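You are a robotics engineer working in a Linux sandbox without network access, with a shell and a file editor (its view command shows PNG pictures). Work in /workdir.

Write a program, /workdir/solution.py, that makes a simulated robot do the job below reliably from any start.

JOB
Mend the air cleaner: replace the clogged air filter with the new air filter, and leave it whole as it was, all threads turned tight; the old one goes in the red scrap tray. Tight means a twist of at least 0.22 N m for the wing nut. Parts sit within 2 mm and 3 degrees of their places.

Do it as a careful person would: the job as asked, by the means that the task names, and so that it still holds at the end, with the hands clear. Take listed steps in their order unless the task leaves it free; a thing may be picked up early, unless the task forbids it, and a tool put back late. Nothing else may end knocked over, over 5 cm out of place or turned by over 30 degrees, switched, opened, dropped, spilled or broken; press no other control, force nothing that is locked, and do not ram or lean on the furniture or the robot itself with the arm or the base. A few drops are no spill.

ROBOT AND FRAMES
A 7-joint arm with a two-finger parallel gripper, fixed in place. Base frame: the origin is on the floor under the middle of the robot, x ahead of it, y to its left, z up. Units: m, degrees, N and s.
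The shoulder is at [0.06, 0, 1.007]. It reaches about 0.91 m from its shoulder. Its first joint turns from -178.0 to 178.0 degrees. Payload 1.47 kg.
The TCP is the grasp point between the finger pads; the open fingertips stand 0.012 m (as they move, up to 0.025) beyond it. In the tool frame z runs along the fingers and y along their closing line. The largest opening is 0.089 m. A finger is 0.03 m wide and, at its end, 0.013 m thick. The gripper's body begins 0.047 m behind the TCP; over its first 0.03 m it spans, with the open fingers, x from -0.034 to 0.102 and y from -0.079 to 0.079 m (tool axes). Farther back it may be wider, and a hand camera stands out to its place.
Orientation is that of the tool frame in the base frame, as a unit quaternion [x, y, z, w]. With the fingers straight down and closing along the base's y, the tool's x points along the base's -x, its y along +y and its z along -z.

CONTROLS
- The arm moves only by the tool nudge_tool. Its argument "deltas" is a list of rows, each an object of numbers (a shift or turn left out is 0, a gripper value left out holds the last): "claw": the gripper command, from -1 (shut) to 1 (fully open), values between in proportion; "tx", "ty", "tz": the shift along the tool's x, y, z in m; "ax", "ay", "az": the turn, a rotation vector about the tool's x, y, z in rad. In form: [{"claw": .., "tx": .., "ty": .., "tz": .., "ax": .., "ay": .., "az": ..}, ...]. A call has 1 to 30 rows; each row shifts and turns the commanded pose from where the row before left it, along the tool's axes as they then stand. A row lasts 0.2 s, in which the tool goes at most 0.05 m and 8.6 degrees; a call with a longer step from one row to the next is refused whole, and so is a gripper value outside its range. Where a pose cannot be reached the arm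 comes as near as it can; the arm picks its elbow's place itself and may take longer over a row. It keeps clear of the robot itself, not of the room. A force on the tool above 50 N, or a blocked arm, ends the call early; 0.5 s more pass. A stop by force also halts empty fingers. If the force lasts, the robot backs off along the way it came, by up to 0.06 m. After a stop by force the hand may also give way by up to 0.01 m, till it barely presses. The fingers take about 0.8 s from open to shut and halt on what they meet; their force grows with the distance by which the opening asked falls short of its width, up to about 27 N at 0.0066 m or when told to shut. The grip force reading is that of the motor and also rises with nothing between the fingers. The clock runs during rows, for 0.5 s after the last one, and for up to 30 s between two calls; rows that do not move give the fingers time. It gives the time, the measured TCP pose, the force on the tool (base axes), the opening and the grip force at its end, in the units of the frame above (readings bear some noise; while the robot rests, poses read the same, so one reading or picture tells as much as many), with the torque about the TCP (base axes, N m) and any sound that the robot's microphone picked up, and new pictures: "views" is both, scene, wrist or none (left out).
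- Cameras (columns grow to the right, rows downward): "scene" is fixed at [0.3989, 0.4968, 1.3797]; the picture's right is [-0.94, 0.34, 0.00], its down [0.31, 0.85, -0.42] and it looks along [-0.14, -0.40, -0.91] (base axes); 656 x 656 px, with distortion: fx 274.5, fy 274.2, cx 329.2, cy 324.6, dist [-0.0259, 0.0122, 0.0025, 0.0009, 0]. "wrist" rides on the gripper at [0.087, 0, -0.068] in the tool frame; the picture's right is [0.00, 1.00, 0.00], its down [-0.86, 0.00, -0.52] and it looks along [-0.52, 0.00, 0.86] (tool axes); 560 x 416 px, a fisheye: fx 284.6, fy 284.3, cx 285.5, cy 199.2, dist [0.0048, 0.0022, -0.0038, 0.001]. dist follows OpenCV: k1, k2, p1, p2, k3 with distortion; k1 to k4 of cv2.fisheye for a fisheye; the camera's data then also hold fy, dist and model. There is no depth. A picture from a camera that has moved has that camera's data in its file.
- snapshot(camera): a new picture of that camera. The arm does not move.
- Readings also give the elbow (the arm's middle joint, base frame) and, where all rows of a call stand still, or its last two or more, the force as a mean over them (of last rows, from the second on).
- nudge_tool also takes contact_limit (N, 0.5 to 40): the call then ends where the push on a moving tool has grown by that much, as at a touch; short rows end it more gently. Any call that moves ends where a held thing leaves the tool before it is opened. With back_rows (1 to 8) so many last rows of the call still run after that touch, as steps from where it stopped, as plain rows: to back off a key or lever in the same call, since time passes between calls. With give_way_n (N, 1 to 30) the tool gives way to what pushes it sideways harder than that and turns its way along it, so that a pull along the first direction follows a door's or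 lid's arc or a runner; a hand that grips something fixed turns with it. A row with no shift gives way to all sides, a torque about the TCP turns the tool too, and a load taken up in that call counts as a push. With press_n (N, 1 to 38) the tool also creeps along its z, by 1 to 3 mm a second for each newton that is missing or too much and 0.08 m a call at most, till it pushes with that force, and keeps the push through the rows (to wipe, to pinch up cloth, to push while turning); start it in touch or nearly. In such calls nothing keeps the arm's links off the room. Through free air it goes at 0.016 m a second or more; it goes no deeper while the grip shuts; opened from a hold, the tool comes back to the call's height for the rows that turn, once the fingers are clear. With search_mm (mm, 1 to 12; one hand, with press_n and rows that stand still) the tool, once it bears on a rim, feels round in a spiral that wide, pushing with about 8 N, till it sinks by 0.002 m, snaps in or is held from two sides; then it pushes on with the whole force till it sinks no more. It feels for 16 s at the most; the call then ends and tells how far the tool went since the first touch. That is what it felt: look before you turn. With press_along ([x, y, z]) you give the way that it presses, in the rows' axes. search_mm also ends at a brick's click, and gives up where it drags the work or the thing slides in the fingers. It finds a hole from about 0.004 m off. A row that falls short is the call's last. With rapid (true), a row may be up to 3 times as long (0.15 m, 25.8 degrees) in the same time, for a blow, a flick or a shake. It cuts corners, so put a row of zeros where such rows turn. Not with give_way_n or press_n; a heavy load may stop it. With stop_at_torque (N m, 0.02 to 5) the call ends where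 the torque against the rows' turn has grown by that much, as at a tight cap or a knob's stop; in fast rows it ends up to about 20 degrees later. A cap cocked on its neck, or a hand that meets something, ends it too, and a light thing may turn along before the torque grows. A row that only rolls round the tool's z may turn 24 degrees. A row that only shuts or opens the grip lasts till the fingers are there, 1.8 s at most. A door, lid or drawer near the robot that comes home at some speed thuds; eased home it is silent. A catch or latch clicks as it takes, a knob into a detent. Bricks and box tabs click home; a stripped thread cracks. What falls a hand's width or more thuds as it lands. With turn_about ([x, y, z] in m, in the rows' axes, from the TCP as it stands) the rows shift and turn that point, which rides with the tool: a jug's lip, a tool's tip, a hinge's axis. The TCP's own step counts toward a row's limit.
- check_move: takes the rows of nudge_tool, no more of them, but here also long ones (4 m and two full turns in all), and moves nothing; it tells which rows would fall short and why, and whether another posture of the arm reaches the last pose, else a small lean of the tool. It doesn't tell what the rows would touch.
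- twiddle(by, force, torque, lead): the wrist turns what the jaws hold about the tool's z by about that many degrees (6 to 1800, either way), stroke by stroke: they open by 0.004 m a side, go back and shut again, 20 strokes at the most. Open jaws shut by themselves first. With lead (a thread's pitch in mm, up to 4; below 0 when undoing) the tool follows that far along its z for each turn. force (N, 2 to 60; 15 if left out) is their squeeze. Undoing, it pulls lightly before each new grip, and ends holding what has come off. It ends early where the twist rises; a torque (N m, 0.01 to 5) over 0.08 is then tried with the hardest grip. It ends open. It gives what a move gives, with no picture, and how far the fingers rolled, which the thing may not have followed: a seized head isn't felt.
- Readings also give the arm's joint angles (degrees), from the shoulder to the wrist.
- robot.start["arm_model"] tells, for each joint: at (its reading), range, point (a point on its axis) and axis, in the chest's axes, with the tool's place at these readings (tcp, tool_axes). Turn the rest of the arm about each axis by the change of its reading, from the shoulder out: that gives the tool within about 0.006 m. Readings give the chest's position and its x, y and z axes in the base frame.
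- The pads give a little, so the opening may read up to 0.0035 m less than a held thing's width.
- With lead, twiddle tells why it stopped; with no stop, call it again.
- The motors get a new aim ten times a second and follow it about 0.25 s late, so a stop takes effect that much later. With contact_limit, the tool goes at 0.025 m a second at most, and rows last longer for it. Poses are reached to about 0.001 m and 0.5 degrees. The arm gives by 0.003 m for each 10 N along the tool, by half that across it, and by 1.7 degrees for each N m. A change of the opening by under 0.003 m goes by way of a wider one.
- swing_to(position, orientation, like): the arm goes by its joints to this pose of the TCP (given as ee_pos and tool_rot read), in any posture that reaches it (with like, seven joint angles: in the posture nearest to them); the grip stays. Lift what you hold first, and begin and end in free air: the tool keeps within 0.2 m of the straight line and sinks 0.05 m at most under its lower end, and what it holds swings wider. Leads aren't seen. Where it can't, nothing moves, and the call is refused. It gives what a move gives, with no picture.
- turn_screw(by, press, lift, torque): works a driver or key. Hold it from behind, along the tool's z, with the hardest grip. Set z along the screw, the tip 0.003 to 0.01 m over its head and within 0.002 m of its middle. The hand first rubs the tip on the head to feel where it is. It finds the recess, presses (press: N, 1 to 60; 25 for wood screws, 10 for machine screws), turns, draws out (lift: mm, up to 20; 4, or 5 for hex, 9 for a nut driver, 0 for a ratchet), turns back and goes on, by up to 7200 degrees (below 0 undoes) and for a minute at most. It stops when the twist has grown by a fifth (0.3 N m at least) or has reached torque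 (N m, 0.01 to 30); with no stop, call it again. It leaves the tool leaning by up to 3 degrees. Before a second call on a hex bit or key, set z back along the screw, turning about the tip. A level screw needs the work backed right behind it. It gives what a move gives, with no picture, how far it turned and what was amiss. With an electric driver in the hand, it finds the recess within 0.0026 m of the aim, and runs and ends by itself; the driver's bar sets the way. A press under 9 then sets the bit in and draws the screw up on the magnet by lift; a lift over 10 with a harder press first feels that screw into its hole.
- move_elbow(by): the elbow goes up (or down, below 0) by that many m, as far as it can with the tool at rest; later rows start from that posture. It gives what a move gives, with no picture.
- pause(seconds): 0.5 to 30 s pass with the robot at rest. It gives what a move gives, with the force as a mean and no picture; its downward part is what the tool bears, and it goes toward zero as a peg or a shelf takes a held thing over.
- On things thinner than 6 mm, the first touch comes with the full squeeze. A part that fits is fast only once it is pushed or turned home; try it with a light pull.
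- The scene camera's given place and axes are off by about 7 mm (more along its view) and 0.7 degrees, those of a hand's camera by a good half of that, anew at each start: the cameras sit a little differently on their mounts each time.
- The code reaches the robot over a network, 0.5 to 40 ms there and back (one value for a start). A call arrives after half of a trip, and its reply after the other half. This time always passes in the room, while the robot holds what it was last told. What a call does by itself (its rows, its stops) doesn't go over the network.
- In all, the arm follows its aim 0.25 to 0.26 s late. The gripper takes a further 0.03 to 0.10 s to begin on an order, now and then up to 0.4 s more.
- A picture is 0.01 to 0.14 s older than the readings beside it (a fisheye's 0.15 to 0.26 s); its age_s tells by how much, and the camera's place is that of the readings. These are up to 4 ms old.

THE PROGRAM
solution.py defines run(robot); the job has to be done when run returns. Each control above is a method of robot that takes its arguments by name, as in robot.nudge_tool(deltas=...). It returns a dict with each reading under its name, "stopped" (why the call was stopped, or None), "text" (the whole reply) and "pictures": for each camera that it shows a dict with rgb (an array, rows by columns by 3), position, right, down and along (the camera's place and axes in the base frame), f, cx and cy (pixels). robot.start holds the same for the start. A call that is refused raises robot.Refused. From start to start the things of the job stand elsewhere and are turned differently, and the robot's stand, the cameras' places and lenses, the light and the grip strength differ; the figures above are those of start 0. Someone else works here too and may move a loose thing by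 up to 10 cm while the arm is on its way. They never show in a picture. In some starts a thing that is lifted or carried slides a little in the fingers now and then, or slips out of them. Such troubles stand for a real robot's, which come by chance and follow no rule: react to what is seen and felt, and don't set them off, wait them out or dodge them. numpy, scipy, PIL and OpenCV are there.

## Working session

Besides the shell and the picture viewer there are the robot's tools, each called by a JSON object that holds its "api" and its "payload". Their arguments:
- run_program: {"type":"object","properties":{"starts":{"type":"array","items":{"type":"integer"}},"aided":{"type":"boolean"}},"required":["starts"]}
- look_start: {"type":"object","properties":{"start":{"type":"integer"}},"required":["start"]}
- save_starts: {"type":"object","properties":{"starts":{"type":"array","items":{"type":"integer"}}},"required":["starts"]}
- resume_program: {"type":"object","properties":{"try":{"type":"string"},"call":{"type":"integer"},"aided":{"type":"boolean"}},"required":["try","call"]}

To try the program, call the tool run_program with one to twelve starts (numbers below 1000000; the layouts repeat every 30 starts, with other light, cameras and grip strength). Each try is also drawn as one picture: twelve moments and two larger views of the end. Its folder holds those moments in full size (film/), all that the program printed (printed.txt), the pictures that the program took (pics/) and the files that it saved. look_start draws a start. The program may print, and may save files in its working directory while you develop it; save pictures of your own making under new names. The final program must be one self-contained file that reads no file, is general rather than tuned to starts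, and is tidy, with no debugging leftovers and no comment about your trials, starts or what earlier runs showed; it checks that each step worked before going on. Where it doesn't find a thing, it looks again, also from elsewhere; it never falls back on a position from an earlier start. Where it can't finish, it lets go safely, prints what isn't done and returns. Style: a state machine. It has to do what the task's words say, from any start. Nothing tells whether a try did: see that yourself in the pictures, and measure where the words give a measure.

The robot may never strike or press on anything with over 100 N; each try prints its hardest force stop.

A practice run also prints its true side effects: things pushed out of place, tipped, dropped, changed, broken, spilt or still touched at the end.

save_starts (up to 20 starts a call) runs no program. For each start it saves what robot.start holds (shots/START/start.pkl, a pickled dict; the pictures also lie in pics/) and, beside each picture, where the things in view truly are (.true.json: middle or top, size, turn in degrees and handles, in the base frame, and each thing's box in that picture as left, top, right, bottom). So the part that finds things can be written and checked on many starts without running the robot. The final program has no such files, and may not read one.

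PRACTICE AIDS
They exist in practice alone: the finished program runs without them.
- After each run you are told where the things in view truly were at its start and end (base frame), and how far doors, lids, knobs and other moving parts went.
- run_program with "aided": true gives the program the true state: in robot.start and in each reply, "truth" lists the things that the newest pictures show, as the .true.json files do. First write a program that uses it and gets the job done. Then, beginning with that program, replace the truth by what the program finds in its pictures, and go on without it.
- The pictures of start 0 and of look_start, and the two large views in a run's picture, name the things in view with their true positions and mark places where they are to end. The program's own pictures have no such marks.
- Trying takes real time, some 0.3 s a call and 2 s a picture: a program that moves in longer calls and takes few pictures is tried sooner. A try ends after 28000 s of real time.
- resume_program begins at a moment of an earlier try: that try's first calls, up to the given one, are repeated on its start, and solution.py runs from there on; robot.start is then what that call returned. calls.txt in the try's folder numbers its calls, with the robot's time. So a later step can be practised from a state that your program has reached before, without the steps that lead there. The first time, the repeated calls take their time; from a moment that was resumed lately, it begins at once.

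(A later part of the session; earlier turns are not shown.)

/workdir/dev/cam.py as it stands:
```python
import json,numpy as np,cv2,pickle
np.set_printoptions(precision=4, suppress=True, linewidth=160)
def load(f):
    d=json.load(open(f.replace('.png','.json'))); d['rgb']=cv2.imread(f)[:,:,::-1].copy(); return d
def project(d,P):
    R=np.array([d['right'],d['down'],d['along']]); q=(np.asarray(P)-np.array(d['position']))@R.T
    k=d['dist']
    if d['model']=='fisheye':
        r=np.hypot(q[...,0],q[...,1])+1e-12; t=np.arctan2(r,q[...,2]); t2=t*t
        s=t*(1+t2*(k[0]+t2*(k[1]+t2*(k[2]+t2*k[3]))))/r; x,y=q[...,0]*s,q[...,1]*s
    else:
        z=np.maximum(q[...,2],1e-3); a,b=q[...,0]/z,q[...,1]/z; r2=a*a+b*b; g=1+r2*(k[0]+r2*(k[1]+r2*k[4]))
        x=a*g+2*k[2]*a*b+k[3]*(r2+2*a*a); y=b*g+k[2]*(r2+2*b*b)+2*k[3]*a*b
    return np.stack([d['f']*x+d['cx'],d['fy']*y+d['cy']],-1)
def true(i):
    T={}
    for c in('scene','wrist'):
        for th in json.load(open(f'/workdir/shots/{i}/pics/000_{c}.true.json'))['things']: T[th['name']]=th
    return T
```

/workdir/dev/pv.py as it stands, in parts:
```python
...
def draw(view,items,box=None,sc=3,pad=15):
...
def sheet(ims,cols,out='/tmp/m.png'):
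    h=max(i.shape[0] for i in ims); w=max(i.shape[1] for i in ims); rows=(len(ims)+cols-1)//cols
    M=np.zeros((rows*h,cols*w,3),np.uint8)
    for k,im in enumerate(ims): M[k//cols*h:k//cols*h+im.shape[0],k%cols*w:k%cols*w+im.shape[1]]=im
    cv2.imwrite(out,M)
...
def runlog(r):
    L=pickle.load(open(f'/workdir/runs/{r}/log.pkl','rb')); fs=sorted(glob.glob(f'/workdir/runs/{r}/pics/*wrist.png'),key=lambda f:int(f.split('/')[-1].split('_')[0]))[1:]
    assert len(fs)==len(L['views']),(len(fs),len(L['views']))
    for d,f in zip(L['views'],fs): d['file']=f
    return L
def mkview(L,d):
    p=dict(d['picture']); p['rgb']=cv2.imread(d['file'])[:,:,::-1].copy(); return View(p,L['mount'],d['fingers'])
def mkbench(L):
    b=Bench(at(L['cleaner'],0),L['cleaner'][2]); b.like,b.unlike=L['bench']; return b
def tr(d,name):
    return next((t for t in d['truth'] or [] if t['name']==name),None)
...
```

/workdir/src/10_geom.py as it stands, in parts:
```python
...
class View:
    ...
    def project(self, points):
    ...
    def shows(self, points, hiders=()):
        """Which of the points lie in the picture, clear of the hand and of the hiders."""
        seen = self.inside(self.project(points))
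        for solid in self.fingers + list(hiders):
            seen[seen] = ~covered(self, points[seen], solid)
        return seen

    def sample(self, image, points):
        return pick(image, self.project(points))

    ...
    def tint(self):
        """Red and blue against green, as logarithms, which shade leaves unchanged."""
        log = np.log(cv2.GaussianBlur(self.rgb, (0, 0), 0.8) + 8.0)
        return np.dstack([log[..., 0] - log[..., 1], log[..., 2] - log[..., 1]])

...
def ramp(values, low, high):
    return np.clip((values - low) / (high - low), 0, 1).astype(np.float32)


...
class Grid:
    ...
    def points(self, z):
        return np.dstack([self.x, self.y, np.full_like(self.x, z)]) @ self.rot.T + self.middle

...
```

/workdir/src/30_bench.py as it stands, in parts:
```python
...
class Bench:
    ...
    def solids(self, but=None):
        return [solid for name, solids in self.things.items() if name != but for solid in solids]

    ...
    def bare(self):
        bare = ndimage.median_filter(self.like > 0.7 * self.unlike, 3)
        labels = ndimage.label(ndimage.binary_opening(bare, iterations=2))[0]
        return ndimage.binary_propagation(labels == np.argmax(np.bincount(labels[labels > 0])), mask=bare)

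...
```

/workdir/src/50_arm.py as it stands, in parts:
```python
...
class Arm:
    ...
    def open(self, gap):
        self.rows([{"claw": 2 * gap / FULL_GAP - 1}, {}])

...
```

{"api": "run_program", "payload": {"starts": [40,41,42,44,45,46,48,51], "aided": true}}

```text
start 40: the program ran to its end; ended at 400 s after 237 calls; force stops 0; side effects: ac old was dropped, not set down; picture: runs/016_start40/film.png
truly, at the start (base frame, m): new air filter middle [0.783, 0.119, 0.775], turned -130.0 degrees; air cleaner cover middle [0.668, 0.202, 0.814], turned 135.0 degrees; wing nut middle [0.668, 0.202, 0.851], turned 135.0 degrees; scrap top [0.537, 0.325, 0.744], turned 146.0 degrees; red scrap tray middle [0.537, 0.325, 0.756], turned 146.0 degrees
truly, at the end (base frame, m): new air filter middle [0.668, 0.202, 0.789], turned -110.0 degrees; air cleaner cover middle [0.803, 0.01, 0.767], turned -37.0 degrees; wing nut middle [0.657, 0.269, 0.755], turned 157.0 degrees; clogged air filter middle [0.5, 0.296, 0.773], turned 56.0 degrees; scrap top [0.537, 0.325, 0.744], turned 146.0 degrees; air cleaner leaflet middle [0.491, 0.051, 0.873], turned 137.0 degrees; red scrap tray middle [0.537, 0.325, 0.756], turned 146.0 degrees; oil plunger middle [0.972, -0.01, 0.756], turned 135.0 degrees; rotor screw middle [0.998, -0.037, 0.755], turned 135.0 degrees; rotor screw middle [1.024, -0.062, 0.755], turned 135.0 degrees

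start 41: the program ran to its end; ended at 386 s after 230 calls; force stops 0; side effects: ac old was dropped, not set down; picture: runs/016_start41/film.png
truly, at the start (base frame, m): new air filter middle [0.401, 0.614, 0.775], turned -28.0 degrees; air cleaner cover middle [0.23, 0.615, 0.814], turned 180.0 degrees; wing nut middle [0.23, 0.615, 0.851], turned -180.0 degrees; scrap top [0.051, 0.606, 0.744], turned -175.0 degrees
truly, at the end (base frame, m): new air filter middle [0.351, 0.491, 0.768], turned -88.0 degrees; air cleaner cover middle [0.213, 0.617, 0.818], turned -151.0 degrees; wing nut middle [0.128, 0.642, 0.747], turned -156.0 degrees; clogged air filter middle [0.144, 0.591, 0.793], turned 34.0 degrees; scrap top [0.051, 0.606, 0.744], turned -175.0 degrees; air cleaner leaflet middle [0.23, 0.374, 0.873], turned 180.0 degrees; red scrap tray middle [0.051, 0.606, 0.756], turned -175.0 degrees; oil plunger middle [0.594, 0.68, 0.756], turned -180.0 degrees

start 42: the program ran to its end; ended at 332 s after 197 calls; force stops 0; side effects: ac new on the floor; picture: runs/016_start42/film.png
truly, at the start (base frame, m): new air filter middle [0.112, 0.572, 0.775], turned 168.0 degrees; air cleaner cover middle [0.32, 0.535, 0.814], turned 0.0 degrees; wing nut middle [0.32, 0.535, 0.851], turned 0.0 degrees; scrap top [0.504, 0.507, 0.744], turned -2.0 degrees; short socket wrench middle [-0.07, 0.6, 0.807], turned 90.0 degrees; oil plunger middle [-0.044, 0.47, 0.756], turned 0.0 degrees; rotor screw middle [-0.082, 0.47, 0.755], turned 0.0 degrees; rotor screw middle [-0.118, 0.47, 0.755], turned 0.0 degrees; rotor screw middle [-0.154, 0.47, 0.755], turned 0.0 degrees
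truly, at the end (base frame, m): air cleaner cover middle [0.32, 0.535, 0.815], turned 0.0 degrees; wing nut middle [0.347, 0.525, 0.84], turned 146.0 degrees; scrap top [0.504, 0.507, 0.744], turned -2.0 degrees; red scrap tray middle [0.504, 0.507, 0.756], turned -2.0 degrees; air cleaner leaflet middle [0.326, 0.766, 0.873], turned -1.0 degrees
trouble the fingers struck something at the cover
trouble the fingers struck something at the clogged filter
trouble the cover is not in sight

start 44: the program ran to its end; ended at 397 s after 238 calls; force stops 0; side effects: ac new on the floor; ac old was dropped, not set down; picture: runs/016_start44/film.png
truly, at the start (base frame, m): new air filter middle [0.603, -0.36, 0.775], turned 55.0 degrees; air cleaner cover middle [0.665, -0.18, 0.814], turned 90.0 degrees; wing nut middle [0.665, -0.18, 0.851], turned 90.0 degrees; scrap top [0.644, -0.011, 0.744], turned 109.0 degrees; air cleaner leaflet middle [0.424, -0.18, 0.873], turned 90.0 degrees
truly, at the end (base frame, m): new air filter middle [1.167, -0.103, 0.029], turned 19.0 degrees; air cleaner cover middle [0.628, -0.342, 0.767], turned -109.0 degrees; wing nut middle [0.54, -0.482, 0.749], turned -143.0 degrees; clogged air filter middle [0.645, -0.103, 0.798], turned 87.0 degrees; scrap top [0.644, -0.011, 0.744], turned 109.0 degrees; air cleaner leaflet middle [0.424, -0.18, 0.873], turned 90.0 degrees; short socket wrench middle [0.6, -0.57, 0.807], turned 180.0 degrees; red scrap tray middle [0.644, -0.011, 0.756], turned 109.0 degrees; oil plunger middle [0.73, -0.544, 0.756], turned 90.0 degrees

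start 45: the program ran to its end; ended at 394 s after 238 calls; force stops 0; side effects: ac old was dropped, not set down; picture: runs/016_start45/film.png
truly, at the start (base frame, m): new air filter middle [0.749, 0.038, 0.775], turned -130.0 degrees; air cleaner cover middle [0.668, 0.202, 0.814], turned 135.0 degrees; wing nut middle [0.668, 0.202, 0.851], turned 135.0 degrees; scrap top [0.538, 0.35, 0.744], turned 126.0 degrees; air cleaner leaflet middle [0.526, 0.0, 0.873], turned 135.0 degrees
truly, at the end (base frame, m): new air filter middle [0.679, 0.171, 0.827], turned -131.0 degrees; air cleaner cover middle [0.768, 0.065, 0.767], turned 135.0 degrees; wing nut middle [0.599, 0.302, 0.749], turned 23.0 degrees; clogged air filter middle [0.667, 0.299, 0.781], turned -80.0 degrees; scrap top [0.538, 0.35, 0.744], turned 126.0 degrees; oil plunger middle [0.972, -0.01, 0.756], turned 135.0 degrees; short socket wrench middle [0.898, -0.12, 0.807], turned -135.0 degrees; rotor screw middle [0.998, -0.037, 0.755], turned 135.0 degrees; air cleaner leaflet middle [0.526, 0.0, 0.873], turned 135.0 degrees; rotor screw middle [1.024, -0.062, 0.755], turned 135.0 degrees; rotor screw middle [1.049, -0.088, 0.755], turned 135.0 degrees; red scrap tray middle [0.538, 0.35, 0.756], turned 126.0 degrees
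trouble the fingers did not close on the cover

start 46: the program ran to its end; ended at 397 s after 237 calls; force stops 0; side effects: ac old was dropped, not set down; picture: runs/016_start46/film.png
truly, at the start (base frame, m): new air filter middle [0.776, 0.123, 0.775], turned -172.0 degrees; air cleaner cover middle [0.668, 0.202, 0.814], turned 135.0 degrees; wing nut middle [0.668, 0.202, 0.851], turned 135.0 degrees; scrap top [0.543, 0.362, 0.744], turned 123.0 degrees; air cleaner leaflet middle [0.453, 0.096, 0.873], turned 132.0 degrees
truly, at the end (base frame, m): new air filter middle [0.714, 0.099, 0.775], turned -141.0 degrees; air cleaner cover middle [0.681, 0.201, 0.818], turned 115.0 degrees; wing nut middle [0.797, 0.166, 0.746], turned -56.0 degrees; clogged air filter middle [0.537, 0.23, 0.768], turned 95.0 degrees; scrap top [0.543, 0.362, 0.744], turned 123.0 degrees; air cleaner leaflet middle [0.453, 0.096, 0.873], turned 132.0 degrees; red scrap tray middle [0.543, 0.362, 0.756], turned 123.0 degrees; short socket wrench middle [0.898, -0.12, 0.807], turned -135.0 degrees

start 48: the program ran to its end; ended at 392 s after 236 calls; force stops 0; side effects: ac old was dropped, not set down; picture: runs/016_start48/film.png
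truly, at the start (base frame, m): new air filter middle [0.439, 0.531, 0.775], turned 166.0 degrees; air cleaner cover middle [0.435, 0.28, 0.814], turned -90.0 degrees; wing nut middle [0.435, 0.28, 0.851], turned -90.0 degrees; scrap top [0.453, 0.074, 0.744], turned -82.0 degrees; red scrap tray middle [0.453, 0.074, 0.756], turned -82.0 degrees
truly, at the end (base frame, m): new air filter middle [0.411, 0.368, 0.782], turned 167.0 degrees; air cleaner cover middle [0.564, 0.563, 0.767], turned 60.0 degrees; wing nut middle [0.49, 0.542, 0.747], turned -4.0 degrees; clogged air filter middle [0.442, 0.176, 0.773], turned 125.0 degrees; scrap top [0.453, 0.074, 0.744], turned -82.0 degrees; air cleaner leaflet middle [0.67, 0.277, 0.873], turned -88.0 degrees; short socket wrench middle [0.5, 0.67, 0.807], turned 0.0 degrees; red scrap tray middle [0.453, 0.074, 0.756], turned -82.0 degrees; oil plunger middle [0.37, 0.644, 0.756], turned -90.0 degrees; rotor screw middle [0.37, 0.682, 0.755], turned -90.0 degrees; rotor screw middle [0.37, 0.718, 0.755], turned -90.0 degrees

start 51: the program ran to its end; ended at 492 s after 270 calls; force stops 0; side effects: ac old on the floor; ac old was dropped, not set down; picture: runs/016_start51/film.png
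truly, at the start (base frame, m): new air filter middle [0.166, 0.662, 0.775], turned -118.0 degrees; air cleaner cover middle [0.393, 0.505, 0.814], turned -45.0 degrees; wing nut middle [0.393, 0.505, 0.851], turned -45.0 degrees; scrap top [0.526, 0.391, 0.744], turned -34.0 degrees; red scrap tray middle [0.526, 0.391, 0.756], turned -34.0 degrees; air cleaner leaflet middle [0.598, 0.622, 0.873], turned -43.0 degrees
truly, at the end (base frame, m): new air filter middle [0.232, 0.506, 0.775], turned -47.0 degrees; air cleaner cover middle [0.295, 0.62, 0.773], turned -44.0 degrees; wing nut middle [0.327, 0.652, 0.751], turned -15.0 degrees; clogged air filter middle [1.113, -0.167, 0.029], turned -20.0 degrees; scrap top [0.526, 0.391, 0.744], turned -34.0 degrees; air cleaner leaflet middle [0.598, 0.622, 0.873], turned -43.0 degrees; red scrap tray middle [0.526, 0.391, 0.756], turned -34.0 degrees; short socket wrench middle [0.163, 0.827, 0.807], turned 45.0 degrees; oil plunger middle [0.089, 0.717, 0.756], turned -45.0 degrees
trouble the cover does not stay in place
```

```bash
cd /workdir; cat > /tmp/t17.py <<'E'
exec(open('/workdir/dev/pv.py').read())
cases=[]
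for s in (40,41,42,44,45,46,48,51):
    L=runlog(f'016_start{s}'); ds=[d for d in L['views'] if 'drop' in d]
    for k in range(0,len(ds),3):
        name=ds[k]['drop'][0]; t=next((tr(d,name) for d in ds[k:k+3][::-1] if tr(d,name)),None)
        cases.append((s,k,name,t))
pickle.dump(cases,open('/tmp/cases.pkl','wb'))
ims=[]
for name in ('wing nut','air cleaner cover','clogged air filter','new air filter'):
  for s,k,n,t in cases:
    if n!=name: continue
    L=runlog(f'016_start{s}'); d=[d for d in L['views'] if 'drop' in d][k+1]; v=mkview(L,d)
    c=np.array(t['centre']) if t else d['drop'][1]*[1,1,0]+[0,0,.78]
    u=np.clip(v.project(c),[80,80],[480,336]).astype(int); h=40 if name=='wing nut' else 80
    im=cv2.resize(draw(v,[],box=(u[0]-h,u[1]-h,u[0]+h,u[1]+h),sc=2),(160,160),interpolation=cv2.INTER_AREA)
    cv2.putText(im,f"{s} t{t['tilt']} z{t['centre'][2]*1e3-740:.0f}" if t else f'{s} gone',(2,12),0,.45,(0,255,255),1); ims.append(im)
  while len(ims)%8: ims.append(np.zeros((160,160,3),np.uint8))
sheet(ims,8)
E
python3 /tmp/t17.py
```

```text
(no output)
```

View /tmp/m.png

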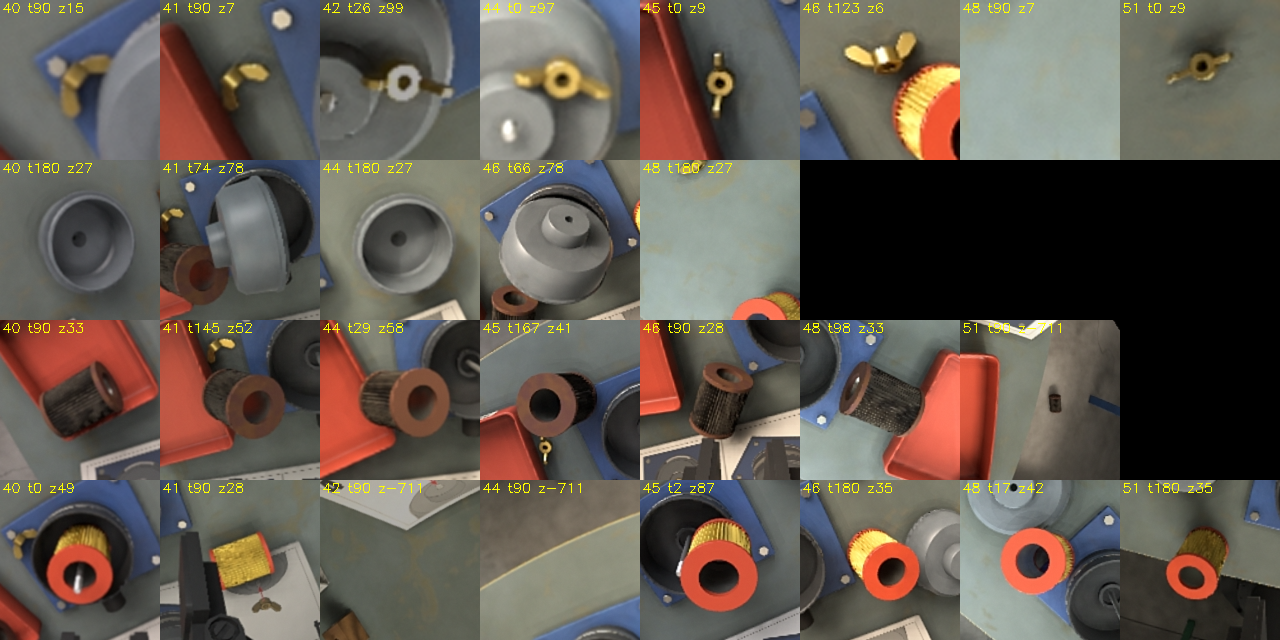

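```bash
cd /workdir; cat >> dev/pv.py <<'E'
def cases(name,runs=None):
    for r in runs or [f'016_start{s}' for s in (40,41,42,44,45,46,48,51)]:
        L=runlog(r); ds=[d for d in L['views'] if 'drop' in d]
        for k in range(0,len(ds),3):
            if ds[k]['drop'][0]!=name: continue
            t=next((tr(d,name) for d in ds[k:k+3][::-1] if tr(d,name)),None)
            if t and t['centre'][2]>0.7:
                b=mkbench(L); b.things=dict(ds[k]['drop'][2])
                yield r[-2:],[mkview(L,d) for d in ds[k:k+3]],b,ds[k]['drop'][1],t
E
cat > /tmp/t18.py <<'E'
exec(open('/workdir/dev/pv.py').read())
ims=[]
for s,vs,b,p,t in cases('clogged air filter'):
    v=vs[1]; rel=b.tint(v); u=v.project(np.array(t['centre'])).astype(int)
    g=np.log(cv2.GaussianBlur(v.rgb[...,1],(0,0),1.5)+8); pts=b.points[b.bare()]; pts=pts[v.shows(pts,b.solids())]; g=g-np.median(v.sample(g,pts))
    cue=ramp(rel[...,0],0.08,0.16)*ramp(-rel[...,0],-0.8,-0.65)*ramp(rel[...,1],-0.45,-0.3)*ramp(-g,0.15,0.4)
    x0,y0=np.clip(u-[140,100],0,[280,216]); ims.append(np.vstack([v.rgb[y0:y0+200,x0:x0+280,::-1].astype(np.uint8),cv2.cvtColor((cue[y0:y0+200,x0:x0+280]*255).astype(np.uint8),8)]))
sheet(ims,3)
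E
python3 /tmp/t18.py
```

```text
(no output)
```

View /tmp/m.png

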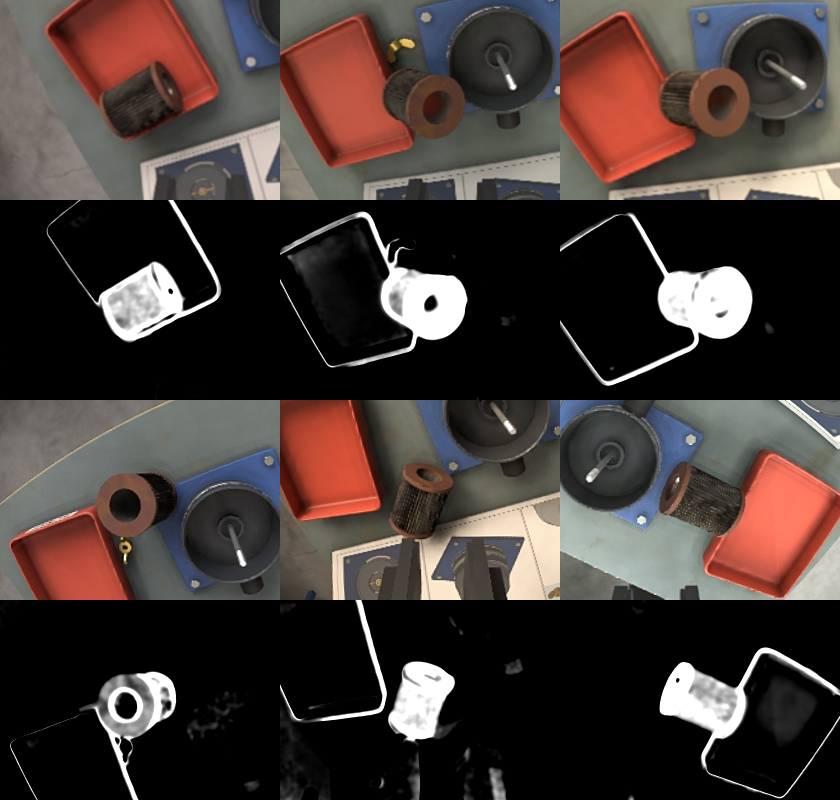

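```bash
cd /workdir && wc -l src/*.py && cat src/00_head.py src/10_geom.py src/15_fit.py
```

```text
   22 src/00_head.py
  167 src/10_geom.py
  111 src/15_fit.py
   41 src/17_parts.py
   91 src/20_find.py
   88 src/30_bench.py
  182 src/50_arm.py
  254 src/60_hands.py
  307 src/70_job.py
 1263 total
"""Replace the air cleaner's clogged filter with the new one and close the cleaner again."""

from collections import Counter
from dataclasses import dataclass
from functools import cached_property

import cv2
import numpy as np
from scipy import ndimage
from scipy.optimize import least_squares
from scipy.spatial.transform import Rotation

BENCH_Z = 0.74
TRAY_X, TRAY_Y, TRAY_H, TRAY_FLOOR = 0.0625, 0.08, 0.032, 0.744
PLATE_X, PLATE_Y, PLATE_H = 0.0755, 0.0645, 0.007
FILTER_R, FILTER_BORE, FILTER_H, CAP_H = 0.0292, 0.015, 0.07, 0.005
COVER_R, KNOB_R, ROOF_H, COVER_H = 0.052, 0.019, 0.040, 0.055
HUB_R, HUB_H, WING_R, NUT_H = 0.0072, 0.0098, 0.0188, 0.018
FILTER_SEAT, COVER_SEAT, NUT_SEAT, NUT_START = 0.754, 0.787, 0.842, 0.848
PITCH = 0.001
TIGHT = 0.38
CARRY_Z = 0.94
# ---------------------------------------------------------------- geometry

UP = np.array([0.0, 0.0, 1.0])


def wrap(deg, period=360.0):
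    return (deg + period / 2) % period - period / 2


def heading(deg):
    return np.array([np.cos(np.radians(deg)), np.sin(np.radians(deg)), 0.0])


def azimuth(v):
    return float(np.degrees(np.arctan2(v[1], v[0])))


def turn(axis, deg):
    return Rotation.from_rotvec(np.asarray(axis, float) * np.radians(deg)).as_matrix()


def at(xy, z):
    return np.array([xy[0], xy[1], z], float)


def flat(a, b):
    return float(np.hypot(a[0] - b[0], a[1] - b[1]))


def down(az, lean=0.0):
    """Fingers down, the hand's camera toward azimuth az; lean tips the fingers toward that side."""
    x = heading(az)
    return np.column_stack([x, np.cross(-UP, x), -UP]) @ turn([0, 1, 0], lean)


def ring(radius, z, n=48):
    """Points and tangents of a circle about the z axis."""
    t = np.linspace(0, 2 * np.pi, n, endpoint=False)
    return (np.column_stack([radius * np.cos(t), radius * np.sin(t), np.full(n, z)]),
            np.column_stack([-np.sin(t), np.cos(t), np.zeros(n)]))


class View:
    """A picture and its camera; mount is a correction (shift, rotation vector) in the camera's axes."""

    def __init__(self, picture, mount=None, fingers=()):
        self.picture = picture
        self.rgb = np.asarray(picture["rgb"], np.float32)
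        self.focal = np.array([picture["f"], picture.get("fy", picture["f"])], float)
        self.middle = np.array([picture["cx"], picture["cy"]], float)
        self.dist = np.asarray(picture.get("dist", np.zeros(5)), float)
        self.fisheye = picture.get("model") == "fisheye"
        self.given = Rotation.from_matrix(np.column_stack([picture[k] for k in ("right", "down", "along")])).as_matrix()
        self.fingers = list(fingers)
        self.remount(np.zeros(6) if mount is None else mount)

    def remount(self, mount):
        self.origin = np.asarray(self.picture["position"], float) + self.given @ mount[:3]
        self.axes = self.given @ Rotation.from_rotvec(mount[3:]).as_matrix()

    def project(self, points):
        q = (np.asarray(points, float) - self.origin) @ self.axes
        k = self.dist
        if self.fisheye:
            r = np.hypot(q[..., 0], q[..., 1]) + 1e-12
            t = np.minimum(np.arctan2(r, q[..., 2]), 1.6)
            s = t * t
            xy = q[..., :2] * (t * (1 + s * (k[0] + s * (k[1] + s * (k[2] + s * k[3])))) / r)[..., None]
        else:
            a, b = np.moveaxis(np.clip(q[..., :2] / np.maximum(q[..., 2:], 1e-6), -3, 3), -1, 0)
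            s = a * a + b * b
            g = 1 + s * (k[0] + s * (k[1] + s * k[4]))
            xy = np.stack([a * g + 2 * k[2] * a * b + k[3] * (s + 2 * a * a),
                           b * g + k[2] * (s + 2 * b * b) + 2 * k[3] * a * b], -1)
        return xy * self.focal + self.middle

    def inside(self, uv, margin=2):
        h, w = self.rgb.shape[:2]
        return ((uv[..., 0] > margin) & (uv[..., 0] < w - 1 - margin)
                & (uv[..., 1] > margin) & (uv[..., 1] < h - 1 - margin))

    def shows(self, points, hiders=()):
        """Which of the points lie in the picture, clear of the hand and of the hiders."""
        seen = self.inside(self.project(points))
        for solid in self.fingers + list(hiders):
            seen[seen] = ~covered(self, points[seen], solid)
        return seen

    def sample(self, image, points):
        return pick(image, self.project(points))

    @cached_property
    def tint(self):
        """Red and blue against green, as logarithms, which shade leaves unchanged."""
        log = np.log(cv2.GaussianBlur(self.rgb, (0, 0), 0.8) + 8.0)
        return np.dstack([log[..., 0] - log[..., 1], log[..., 2] - log[..., 1]])

    @cached_property
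    def red(self):
        return ramp(self.tint[..., 0] - 0.5 * np.abs(self.tint[..., 1]), 0.3, 0.5)

    @cached_property
    def blue(self):
        return ramp(self.tint[..., 1] - 0.5 * self.tint[..., 0], 0.2, 0.45)

    @cached_property
    def brass(self):
        return ramp(-self.tint[..., 1], 0.27, 0.5) * ramp(-self.tint[..., 0], -0.55, -0.4)

    def blend(self, weights):
        """A mix of the channels over the brightness around."""
        around = cv2.GaussianBlur(self.rgb.mean(2), (0, 0), 6.0) + 10.0
        return cv2.GaussianBlur(self.rgb @ np.float32(weights), (0, 0), 0.6) / around

    @cached_property
    def blueness(self):
        return self.blend([-0.6, -0.4, 1.0])

    @cached_property
    def warmth(self):
        return self.blend([0.7, 0.3, -1.0])

    @cached_property
    def redness(self):
        return self.blend([1.0, -0.8, -0.2])

    @cached_property
    def shades(self):
        """Brightness and blueness together, for edges between dull colours."""
        return np.dstack([self.blend([0.33, 0.33, 0.33]), 3 * self.blueness])

    @cached_property
    def dark(self):
        return ramp(-self.shades[..., 0], -0.75, -0.45)


def ramp(values, low, high):
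    return np.clip((values - low) / (high - low), 0, 1).astype(np.float32)


def pick(image, uv):
    """Bilinear samples of an image at an array of pixel places; zero outside of it."""
    uv = np.asarray(uv, np.float32)
    count = uv.size // 2
    padded = np.zeros((-(-count // 1024) * 1024, 2), np.float32)
    padded[:count] = uv.reshape(-1, 2)
    out = cv2.remap(image, padded.reshape(-1, 1024, 2), None, cv2.INTER_LINEAR)
    return out.reshape(-1, *image.shape[2:])[:count].reshape(uv.shape[:-1] + image.shape[2:])


class Grid:
    """A level grid of cells about a middle, with its columns along azimuth yaw."""

    def __init__(self, middle, half, cell, yaw=0.0):
        self.middle, self.cell, self.rot = at(middle, 0), cell, turn(UP, yaw)
        self.half = int(round(half / cell))
        steps = np.arange(-self.half, self.half + 1) * cell
        self.x, self.y = np.meshgrid(steps, steps)

    def points(self, z):
        return np.dstack([self.x, self.y, np.full_like(self.x, z)]) @ self.rot.T + self.middle

    def place(self, column, row, z):
        return self.rot @ [(column - self.half) * self.cell, (row - self.half) * self.cell, z] + self.middle

    def index(self, points):
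        return ((np.asarray(points) - self.middle) @ self.rot)[..., :2] / self.cell + self.half


# ---------------------------------------------------------------- outlines

def box(x, y, z):
    return np.array([(a, b, c) for a in x for b in y for c in z], float)


def turned(*profile):
    """The corners of a round solid from its (radius, height) pairs."""
    return np.vstack([ring(radius, z)[0] for radius, z in profile])


def hull(view, solid):
    """The corners of a convex solid that make its outline, and their places in a pinhole picture."""
    q = (solid - view.origin) @ view.axes
    xy = q[:, :2] / np.maximum(q[:, 2:], 1e-3)
    order = cv2.convexHull((xy * 1000).astype(np.float32), returnPoints=False)[:, 0]
    return solid[order], xy[order]


def covered(view, points, solid):
    q = (points - view.origin) @ view.axes
    xy = q[:, :2] / np.maximum(q[:, 2:], 1e-3)
    corners = hull(view, solid)[1]
    side, to = np.roll(corners, -1, 0) - corners, xy[:, None] - corners
    return (side[:, 0] * to[..., 1] - side[:, 1] * to[..., 0] > 0).all(1)


def outline(view, solids, hiders=(), spacing=2.0):
    """Points and tangents of the outline of a group of convex solids, where no hider covers it."""
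    points, tangents = [], []
    for solid in solids:
        corners = hull(view, solid)[0]
        corners = np.vstack([corners, corners[:1]])
        run = np.r_[0, np.cumsum(np.linalg.norm(np.diff(view.project(corners), axis=0), axis=1) + 1e-9)]
        stops = np.linspace(0, run[-1], int(np.clip(run[-1] / spacing, 8, 160)), endpoint=False) + 0.01
        side = np.searchsorted(run, stops) - 1
        along = corners[side + 1] - corners[side]
        here = corners[side] + along * ((stops - run[side]) / np.diff(run)[side])[:, None]
        keep = view.inside(view.project(here), 8)
        for other in [s for s in solids if s is not solid] + list(hiders):
            keep &= ~covered(view, here, other)
        points.append(here[keep])
        tangents.append(along[keep] / np.linalg.norm(along[keep], axis=1, keepdims=True))
    return np.vstack(points), np.vstack(tangents)


def edge_marks(view, image, points, tangents, reach):
    """The steepest fall of the image across each outline point: pixel, outward normal, steepness.

    In an image of several channels any change counts as a fall.
    """
    uv = view.project(points)
    along = view.project(points + 1e-4 * tangents) - uv
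    along /= np.linalg.norm(along, axis=1, keepdims=True) + 1e-12
    normal = along[:, ::-1] * [1, -1]
    steps = np.arange(-reach - 1.0, reach + 1.25, 0.5)
    across = uv[:, None] + normal[:, None] * steps[:, None]
    profile = sum(pick(image, across + side * along[:, None]) for side in (-1, 0, 1)) / 3
    fall = profile[:, :-2] - profile[:, 2:]
    fall = np.linalg.norm(fall, axis=2) if fall.ndim == 3 else fall
    best = np.argmax((fall * (1 - 0.4 * (steps[1:-1] / (reach + 0.5)) ** 2))[:, 1:-1], 1) + 1
    before, peak, after = (fall[np.arange(len(best)), best + k] for k in (-1, 0, 1))
    shift = np.clip(0.5 * (before - after) / np.minimum(before - 2 * peak + after, -1e-6), -1, 1)
    return uv + normal * (steps[best + 1] + 0.5 * shift)[:, None], normal, np.maximum(peak, 0)


def fit(place, sights, guess, spread, reaches):
    """Fits the outlines of parts to their pictures; gives the values and the share of the outlines that agrees.

    sights are (view, part) pairs, a part being a tuple of traces; place(values, view, part) gives the part's turn and shift.
    """
    guess, spread = np.asarray(guess, float), np.asarray(spread, float)
    scaled = np.zeros(len(guess))

    def misses(scaled, marks):
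        for view, part, local, uv, normal, weight in marks:
            rot, shift = place(guess + scaled * spread, view, part)
            yield ((view.project(local @ rot.T + shift) - uv) * normal).sum(1), weight

    def cost(scaled, marks, scale):
        terms = [weight * np.sign(miss) * scale * np.sqrt(np.log1p((miss / scale) ** 2))
                 for miss, weight in misses(scaled, marks)]
        return np.concatenate(terms + [scaled])

    for reach in reaches:
        marks = []
        for view, part in sights:
            rot, shift = place(guess + scaled * spread, view, part)
            for trace in part:
                points, tangents = trace.seen(view, rot, shift)
                if len(points):
                    uv, normal, steep = edge_marks(view, getattr(view, trace.image), points, tangents, reach)
                    marks.append((view, part, (points - shift) @ rot, uv, normal, np.minimum(steep / 0.12, 1)))
        if not marks:
            return guess, 0.0
        scaled = least_squares(cost, scaled, args=(marks, max(reach / 4, 0.5)), method="lm", max_nfev=12 * len(guess)).x
    miss, weight = (np.concatenate(column) for column in zip(*misses(scaled, marks)))
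    return guess + scaled * spread, float(np.sum((np.abs(miss) < 1.0) & (weight > 0.4)) / max(len(miss), 30))


class Trace:
    """The common outline of some convex solids, as it shows in one of a view's images."""

    def __init__(self, image, solids, hiders=()):
        self.image, self.solids, self.hiders = image, solids, hiders

    def seen(self, view, rot, shift):
        solids, hiders = ([solid @ rot.T + shift for solid in group] for group in (self.solids, self.hiders))
        return outline(view, solids, hiders + view.fingers)
```

```bash
cd /workdir && cat src/17_parts.py src/20_find.py src/30_bench.py
```

```text
WING = np.array([(x, y, z) for y in (-0.00175, 0.00175)
                 for x, z in ((0.006, 0.0015), (0.0183, 0.011), (WING_R, 0.0168), (0.0136, NUT_H), (0.006, 0.0092))])
NUT_SOLIDS = [turned((HUB_R - 0.0002, 0), (HUB_R, HUB_H)), WING, WING * [-1, -1, 1]]
DOME = turned((COVER_R, 0), (COVER_R, 0.006), (0.048, 0.033), (0.0425, ROOF_H))
KNOB = turned((KNOB_R + 0.001, ROOF_H), (KNOB_R - 0.001, COVER_H))
HOUSING = [turned((0.055, 0.005), (0.055, 0.06), (0.046, 0.088)), turned((0.022, 0.088), (0.022, 0.121)),
           box((-0.016, 0.016), (0.04, 0.085), (0.005, 0.04))]
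TRAY = box((-TRAY_X, TRAY_X), (-TRAY_Y, TRAY_Y), (0, TRAY_H))
SLAB = box((-PLATE_X, PLATE_X), (-PLATE_Y, PLATE_Y), (0, PLATE_H))
BARREL = turned((FILTER_R, 0), (FILTER_R, FILTER_H))

PLATE = (Trace("blueness", [SLAB], HOUSING),)
NUT = (Trace("warmth", NUT_SOLIDS),)
COVER = (Trace("shades", [DOME, KNOB]),
         Trace("shades", [turned((0.0425, ROOF_H))], [KNOB]),
         Trace("shades", [turned((KNOB_R - 0.001, COVER_H))]),
         Trace("shades", [turned((0.0035, COVER_H))]))
FILTER = (Trace("redness", [turned((FILTER_R, FILTER_H - CAP_H), (FILTER_R, FILTER_H))]),
          Trace("redness", [turned((FILTER_R, 0), (FILTER_R, CAP_H))], [turned((FILTER_R, CAP_H), (FILTER_R, FILTER_H))]))


@dataclass(eq=False)
class Kind:
    """A loose thing: least is the share of its outline that must agree, floor the fingertips' height over its foot."""

    name: str
    traces: tuple
    solids: list
    least: float = 0.0
    width: float = 0.0
    opening: float = 0.0
    floor: float = 0.0


WING_NUT = Kind("wing nut", NUT, [turned((WING_R, 0), (WING_R, NUT_H))], 0.65, 0.0035, 0.008, HUB_H + 0.0007)
LID = Kind("cover", COVER, [DOME, KNOB], 0.45, 0.037, 0.060, ROOF_H + 0.0015)
NEW_FILTER = Kind("new filter", FILTER, [BARREL], 0.55, 0.0567, 0.076, 0.042)
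OLD_FILTER = Kind("clogged filter", FILTER, [BARREL], 0.45, 0.0567, 0.072, 0.042)
SCRAP_TRAY = Kind("scrap tray", (), [TRAY])


# ---------------------------------------------------------------- finding things

def peaks(view, votes, z, middle, half, cell, shape, yaws=(0.0,), count=3, apart=0.03):
    """The best places of a flat shape at height z, as (score, place, yaw).

    votes is an image from 0 to 1; shape(x, y) gives masks, each with the weight of its mean vote.
    """
    grid, stencil = Grid(middle, half, cell), Grid((0, 0), 0.125, cell)
    points = grid.points(z)
    level = view.sample(votes, points)
    level[level > 0] *= view.shows(points[level > 0])
    scores = []
    for yaw in yaws:
        local = stencil.points(0.0) @ turn(UP, yaw)
        kernel = sum(weight * mask / mask.sum() for weight, mask in shape(local[..., 0], local[..., 1]))
        scores.append(cv2.filter2D(level.astype(np.float32), -1, kernel, borderType=cv2.BORDER_CONSTANT))
    best, which = np.max(scores, 0), np.argmax(scores, 0)
    found = []
    for _ in range(count):
        row, column = np.unravel_index(np.argmax(best), best.shape)
        found.append((float(best[row, column]), grid.place(column, row, BENCH_Z), float(yaws[which[row, column]])))
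        best[np.hypot(grid.x - grid.x[row, column], grid.y - grid.y[row, column]) < apart] = -1
    return found


def tray_shape(x, y):
    out = np.maximum(abs(x) - TRAY_X, abs(y) - TRAY_Y)
    return (1.0, out < 0), (-0.6, (out > 0.003) & (out < 0.02))


def plate_shape(x, y):
    out = np.maximum(abs(x) - PLATE_X, abs(y) - PLATE_Y)
    return (1.0, (out < 0) & (out > -0.015)), (-1.0, (out > 0) & (out < 0.015)), (-0.3, np.hypot(x, y) < 0.03)


def ring_shape(x, y):
    r = np.hypot(x, y)
    return (1.0, (r > FILTER_BORE) & (r < FILTER_R)), (-0.5, r < FILTER_BORE - 0.003), (-0.5, abs(r - FILTER_R - 0.005) < 0.004)


def hole_shape(x, y):
    r = np.hypot(x, y)
    return (1.0, r < 0.003), (-4.0, (r > 0.006) & (r < 0.015))


def nut_shape(x, y):
    r = np.hypot(x, y)
    wings = (r < WING_R) & (abs(y) < 0.003)
    return (0.8, r < HUB_R), (0.3, wings), (-1.0, (r > HUB_R + 0.005) & (r < WING_R) & (abs(y) > 0.006)), (-2.0, abs(r - WING_R - 0.009) < 0.004)


def find_trays(view, middle, half, count=1):
    return peaks(view, view.red, BENCH_Z + TRAY_H - 0.004, middle, half, 0.005, tray_shape, np.arange(0, 180, 6.0), count, 0.15)


def standing(z):
    return lambda values, view, part: (turn(UP, values[2]), at(values, z))


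def best_standing(view, part, guesses, z, least):
    """Of the guesses (x, y, yaw), refined, the one whose outline agrees best, if by at least that share."""
    fits = [fit(standing(z), [(view, part)], guess, [0.01, 0.01, 15], (8, 4, 2)) for guess in guesses]
    pose, agrees = max(fits, key=lambda f: f[1], default=(None, 0.0))
    return pose if agrees >= least else None


def find_cleaner(view, tray):
    """The cleaner's place and yaw, with its plate's long side toward the tray."""
    guesses = []
    for _, place, yaw in peaks(view, view.blue, BENCH_Z + PLATE_H, tray, 0.4, 0.003, plate_shape, np.arange(0, 180, 4.0)):
        toward = azimuth(tray - place)
        if 0.12 < flat(place, tray) < 0.34:
            guesses += [[place[0], place[1], toward + wrap(yaw + side - toward, 180)] for side in (0, 90)]
    return best_standing(view, PLATE, guesses, BENCH_Z, 0.5)


def find_part(kind, view, bench, around, half):
    """The place and yaw of a thing that stands on the bench near a point, or None."""
    if kind is SCRAP_TRAY:
        score, place, yaw = find_trays(view, around, half)[0]
        return np.array([place[0], place[1], yaw]) if score > 0.6 else None
    if kind is WING_NUT:
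        spots = peaks(view, view.brass, BENCH_Z + HUB_H, around, half, 0.002, nut_shape, np.arange(0, 180, 15.0), 4)
    elif kind is LID:
        spots = peaks(view, view.dark, BENCH_Z + COVER_H, around, half, 0.0015, hole_shape, count=5)
    else:
        spots = peaks(view, view.red, BENCH_Z + FILTER_H, around, half, 0.002, ring_shape)
    guesses = [[place[0], place[1], yaw] for score, place, yaw in spots if score > 0.25 and bench.holds(place)]
    return best_standing(view, kind.traces, guesses, BENCH_Z, kind.least)


# ---------------------------------------------------------------- the bench

class Bench:
    """A chart of the bench around the cleaner: where it is bare, and what stands in the hand's way."""

    CELL = 0.005
    BOARD_SLOPE, BOARD_H, STRANGER_H = 2.0, 0.27, 0.135

    def __init__(self, axis, yaw):
        self.grid = Grid(axis, 0.48, self.CELL, yaw)
        self.points = self.grid.points(BENCH_Z)
        self.like, self.unlike = np.zeros((2, *self.grid.x.shape))
        self.things = {}
        self.put("cleaner", [SLAB] + HOUSING, [axis[0], axis[1], yaw], BENCH_Z)

    def put(self, name, solids, pose, z):
        self.things[name] = [solid @ turn(UP, pose[2]).T + at(pose, z) for solid in solids]

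    def solids(self, but=None):
        return [solid for name, solids in self.things.items() if name != but for solid in solids]

    def tint(self, view):
        """The picture's tint, counted from that of the bench."""
        x, y = self.grid.x, self.grid.y
        known = self.bare() if self.like.any() else (np.hypot(x, y) < 0.14) & (y < 0.06)
        points = self.points[known]
        points = points[view.shows(points, self.solids())]
        tint = cv2.GaussianBlur(view.tint, (0, 0), 1.5)
        return tint - np.median(view.sample(tint, points) if len(points) else tint.reshape(-1, 2), 0)

    def chart(self, views):
        tints = [self.tint(view) for view in views]
        self.like, self.unlike = np.zeros((2, *self.grid.x.shape))
        for view, tint in zip(views, tints):
            seen = view.shows(self.points, self.solids())
            seen &= np.linalg.norm(view.project(self.points) - view.middle, axis=-1) < 0.95 * view.focal[0]
            red, blue = np.moveaxis(view.sample(tint, self.points), -1, 0)
            like = (abs(red + 0.8 * blue) < 0.04 + 0.1 * np.maximum(red - blue, 0)) & (abs(red - blue - 0.12) < 0.2)
            self.like += seen & like
            self.unlike += seen & ~like

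    def bare(self):
        bare = ndimage.median_filter(self.like > 0.7 * self.unlike, 3)
        labels = ndimage.label(ndimage.binary_opening(bare, iterations=2))[0]
        return ndimage.binary_propagation(labels == np.argmax(np.bincount(labels[labels > 0])), mask=bare)

    def top(self):
        """The cells of the bench's top, bare or not."""
        cells = np.argwhere(self.bare())[:, ::-1].astype(np.int32)
        return cv2.fillConvexPoly(np.zeros(self.like.shape, np.uint8), cv2.convexHull(cells), 1) > 0

    def holds(self, place):
        """Whether a place lies on the open bench."""
        near = ndimage.distance_transform_edt(~self.bare()) * self.CELL < 0.045
        return pick((near & self.top()).astype(np.float32), self.grid.index(place)) > 0.5

    def heights(self, but=None):
        """How high things stand in each cell. Unknown ground behind the cleaner counts as a leaning board."""
        unknown = ndimage.binary_opening((self.unlike > 0) & ~self.bare(), iterations=2)
        behind = unknown & (self.grid.y > 0.07)
        stranger = ndimage.binary_dilation(unknown & self.top() & (self.grid.x < -0.3), iterations=5)
        heights = np.minimum(ndimage.distance_transform_edt(behind) * self.CELL * self.BOARD_SLOPE, self.BOARD_H)
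        heights = np.maximum(heights, stranger * self.STRANGER_H)
        for solid in self.solids(but):
            corners = cv2.convexHull(np.round(self.grid.index(solid) * 16).astype(np.int32))
            mask = cv2.fillConvexPoly(np.zeros(heights.shape, np.uint8), corners, 1, shift=4)
            heights = np.maximum(heights, mask * (solid[:, 2].max() - BENCH_Z))
        return heights

    def room(self, but=None):
        """A function that gives the distance of points from the nearest thing."""
        levels = (np.arange(60) + 0.5) * self.CELL
        distance = (ndimage.distance_transform_edt(levels > self.heights(but)[..., None]) - 0.5) * self.CELL

        def measure(points):
            cells = np.concatenate([self.grid.index(points)[..., ::-1], (points[..., 2:] - BENCH_Z) / self.CELL - 0.5], -1)
            return ndimage.map_coordinates(distance, np.moveaxis(cells, -1, 0), order=1, mode="nearest")
        return measure

    def free_spots(self, radius, but=None):
        """Places where a disc of that radius stands on bare bench, and the margin around it at each."""
        free = self.bare() & (self.heights(but) == 0)
        margin = (ndimage.distance_transform_edt(free) - 0.5) * self.CELL - radius
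        near = (np.hypot(self.grid.x, self.grid.y) < 0.3) & (self.grid.y < 0.08)
        chosen = ((margin > 0.003) & near)[::2, ::2]
        return self.points[::2, ::2][chosen], margin[::2, ::2][chosen]
```

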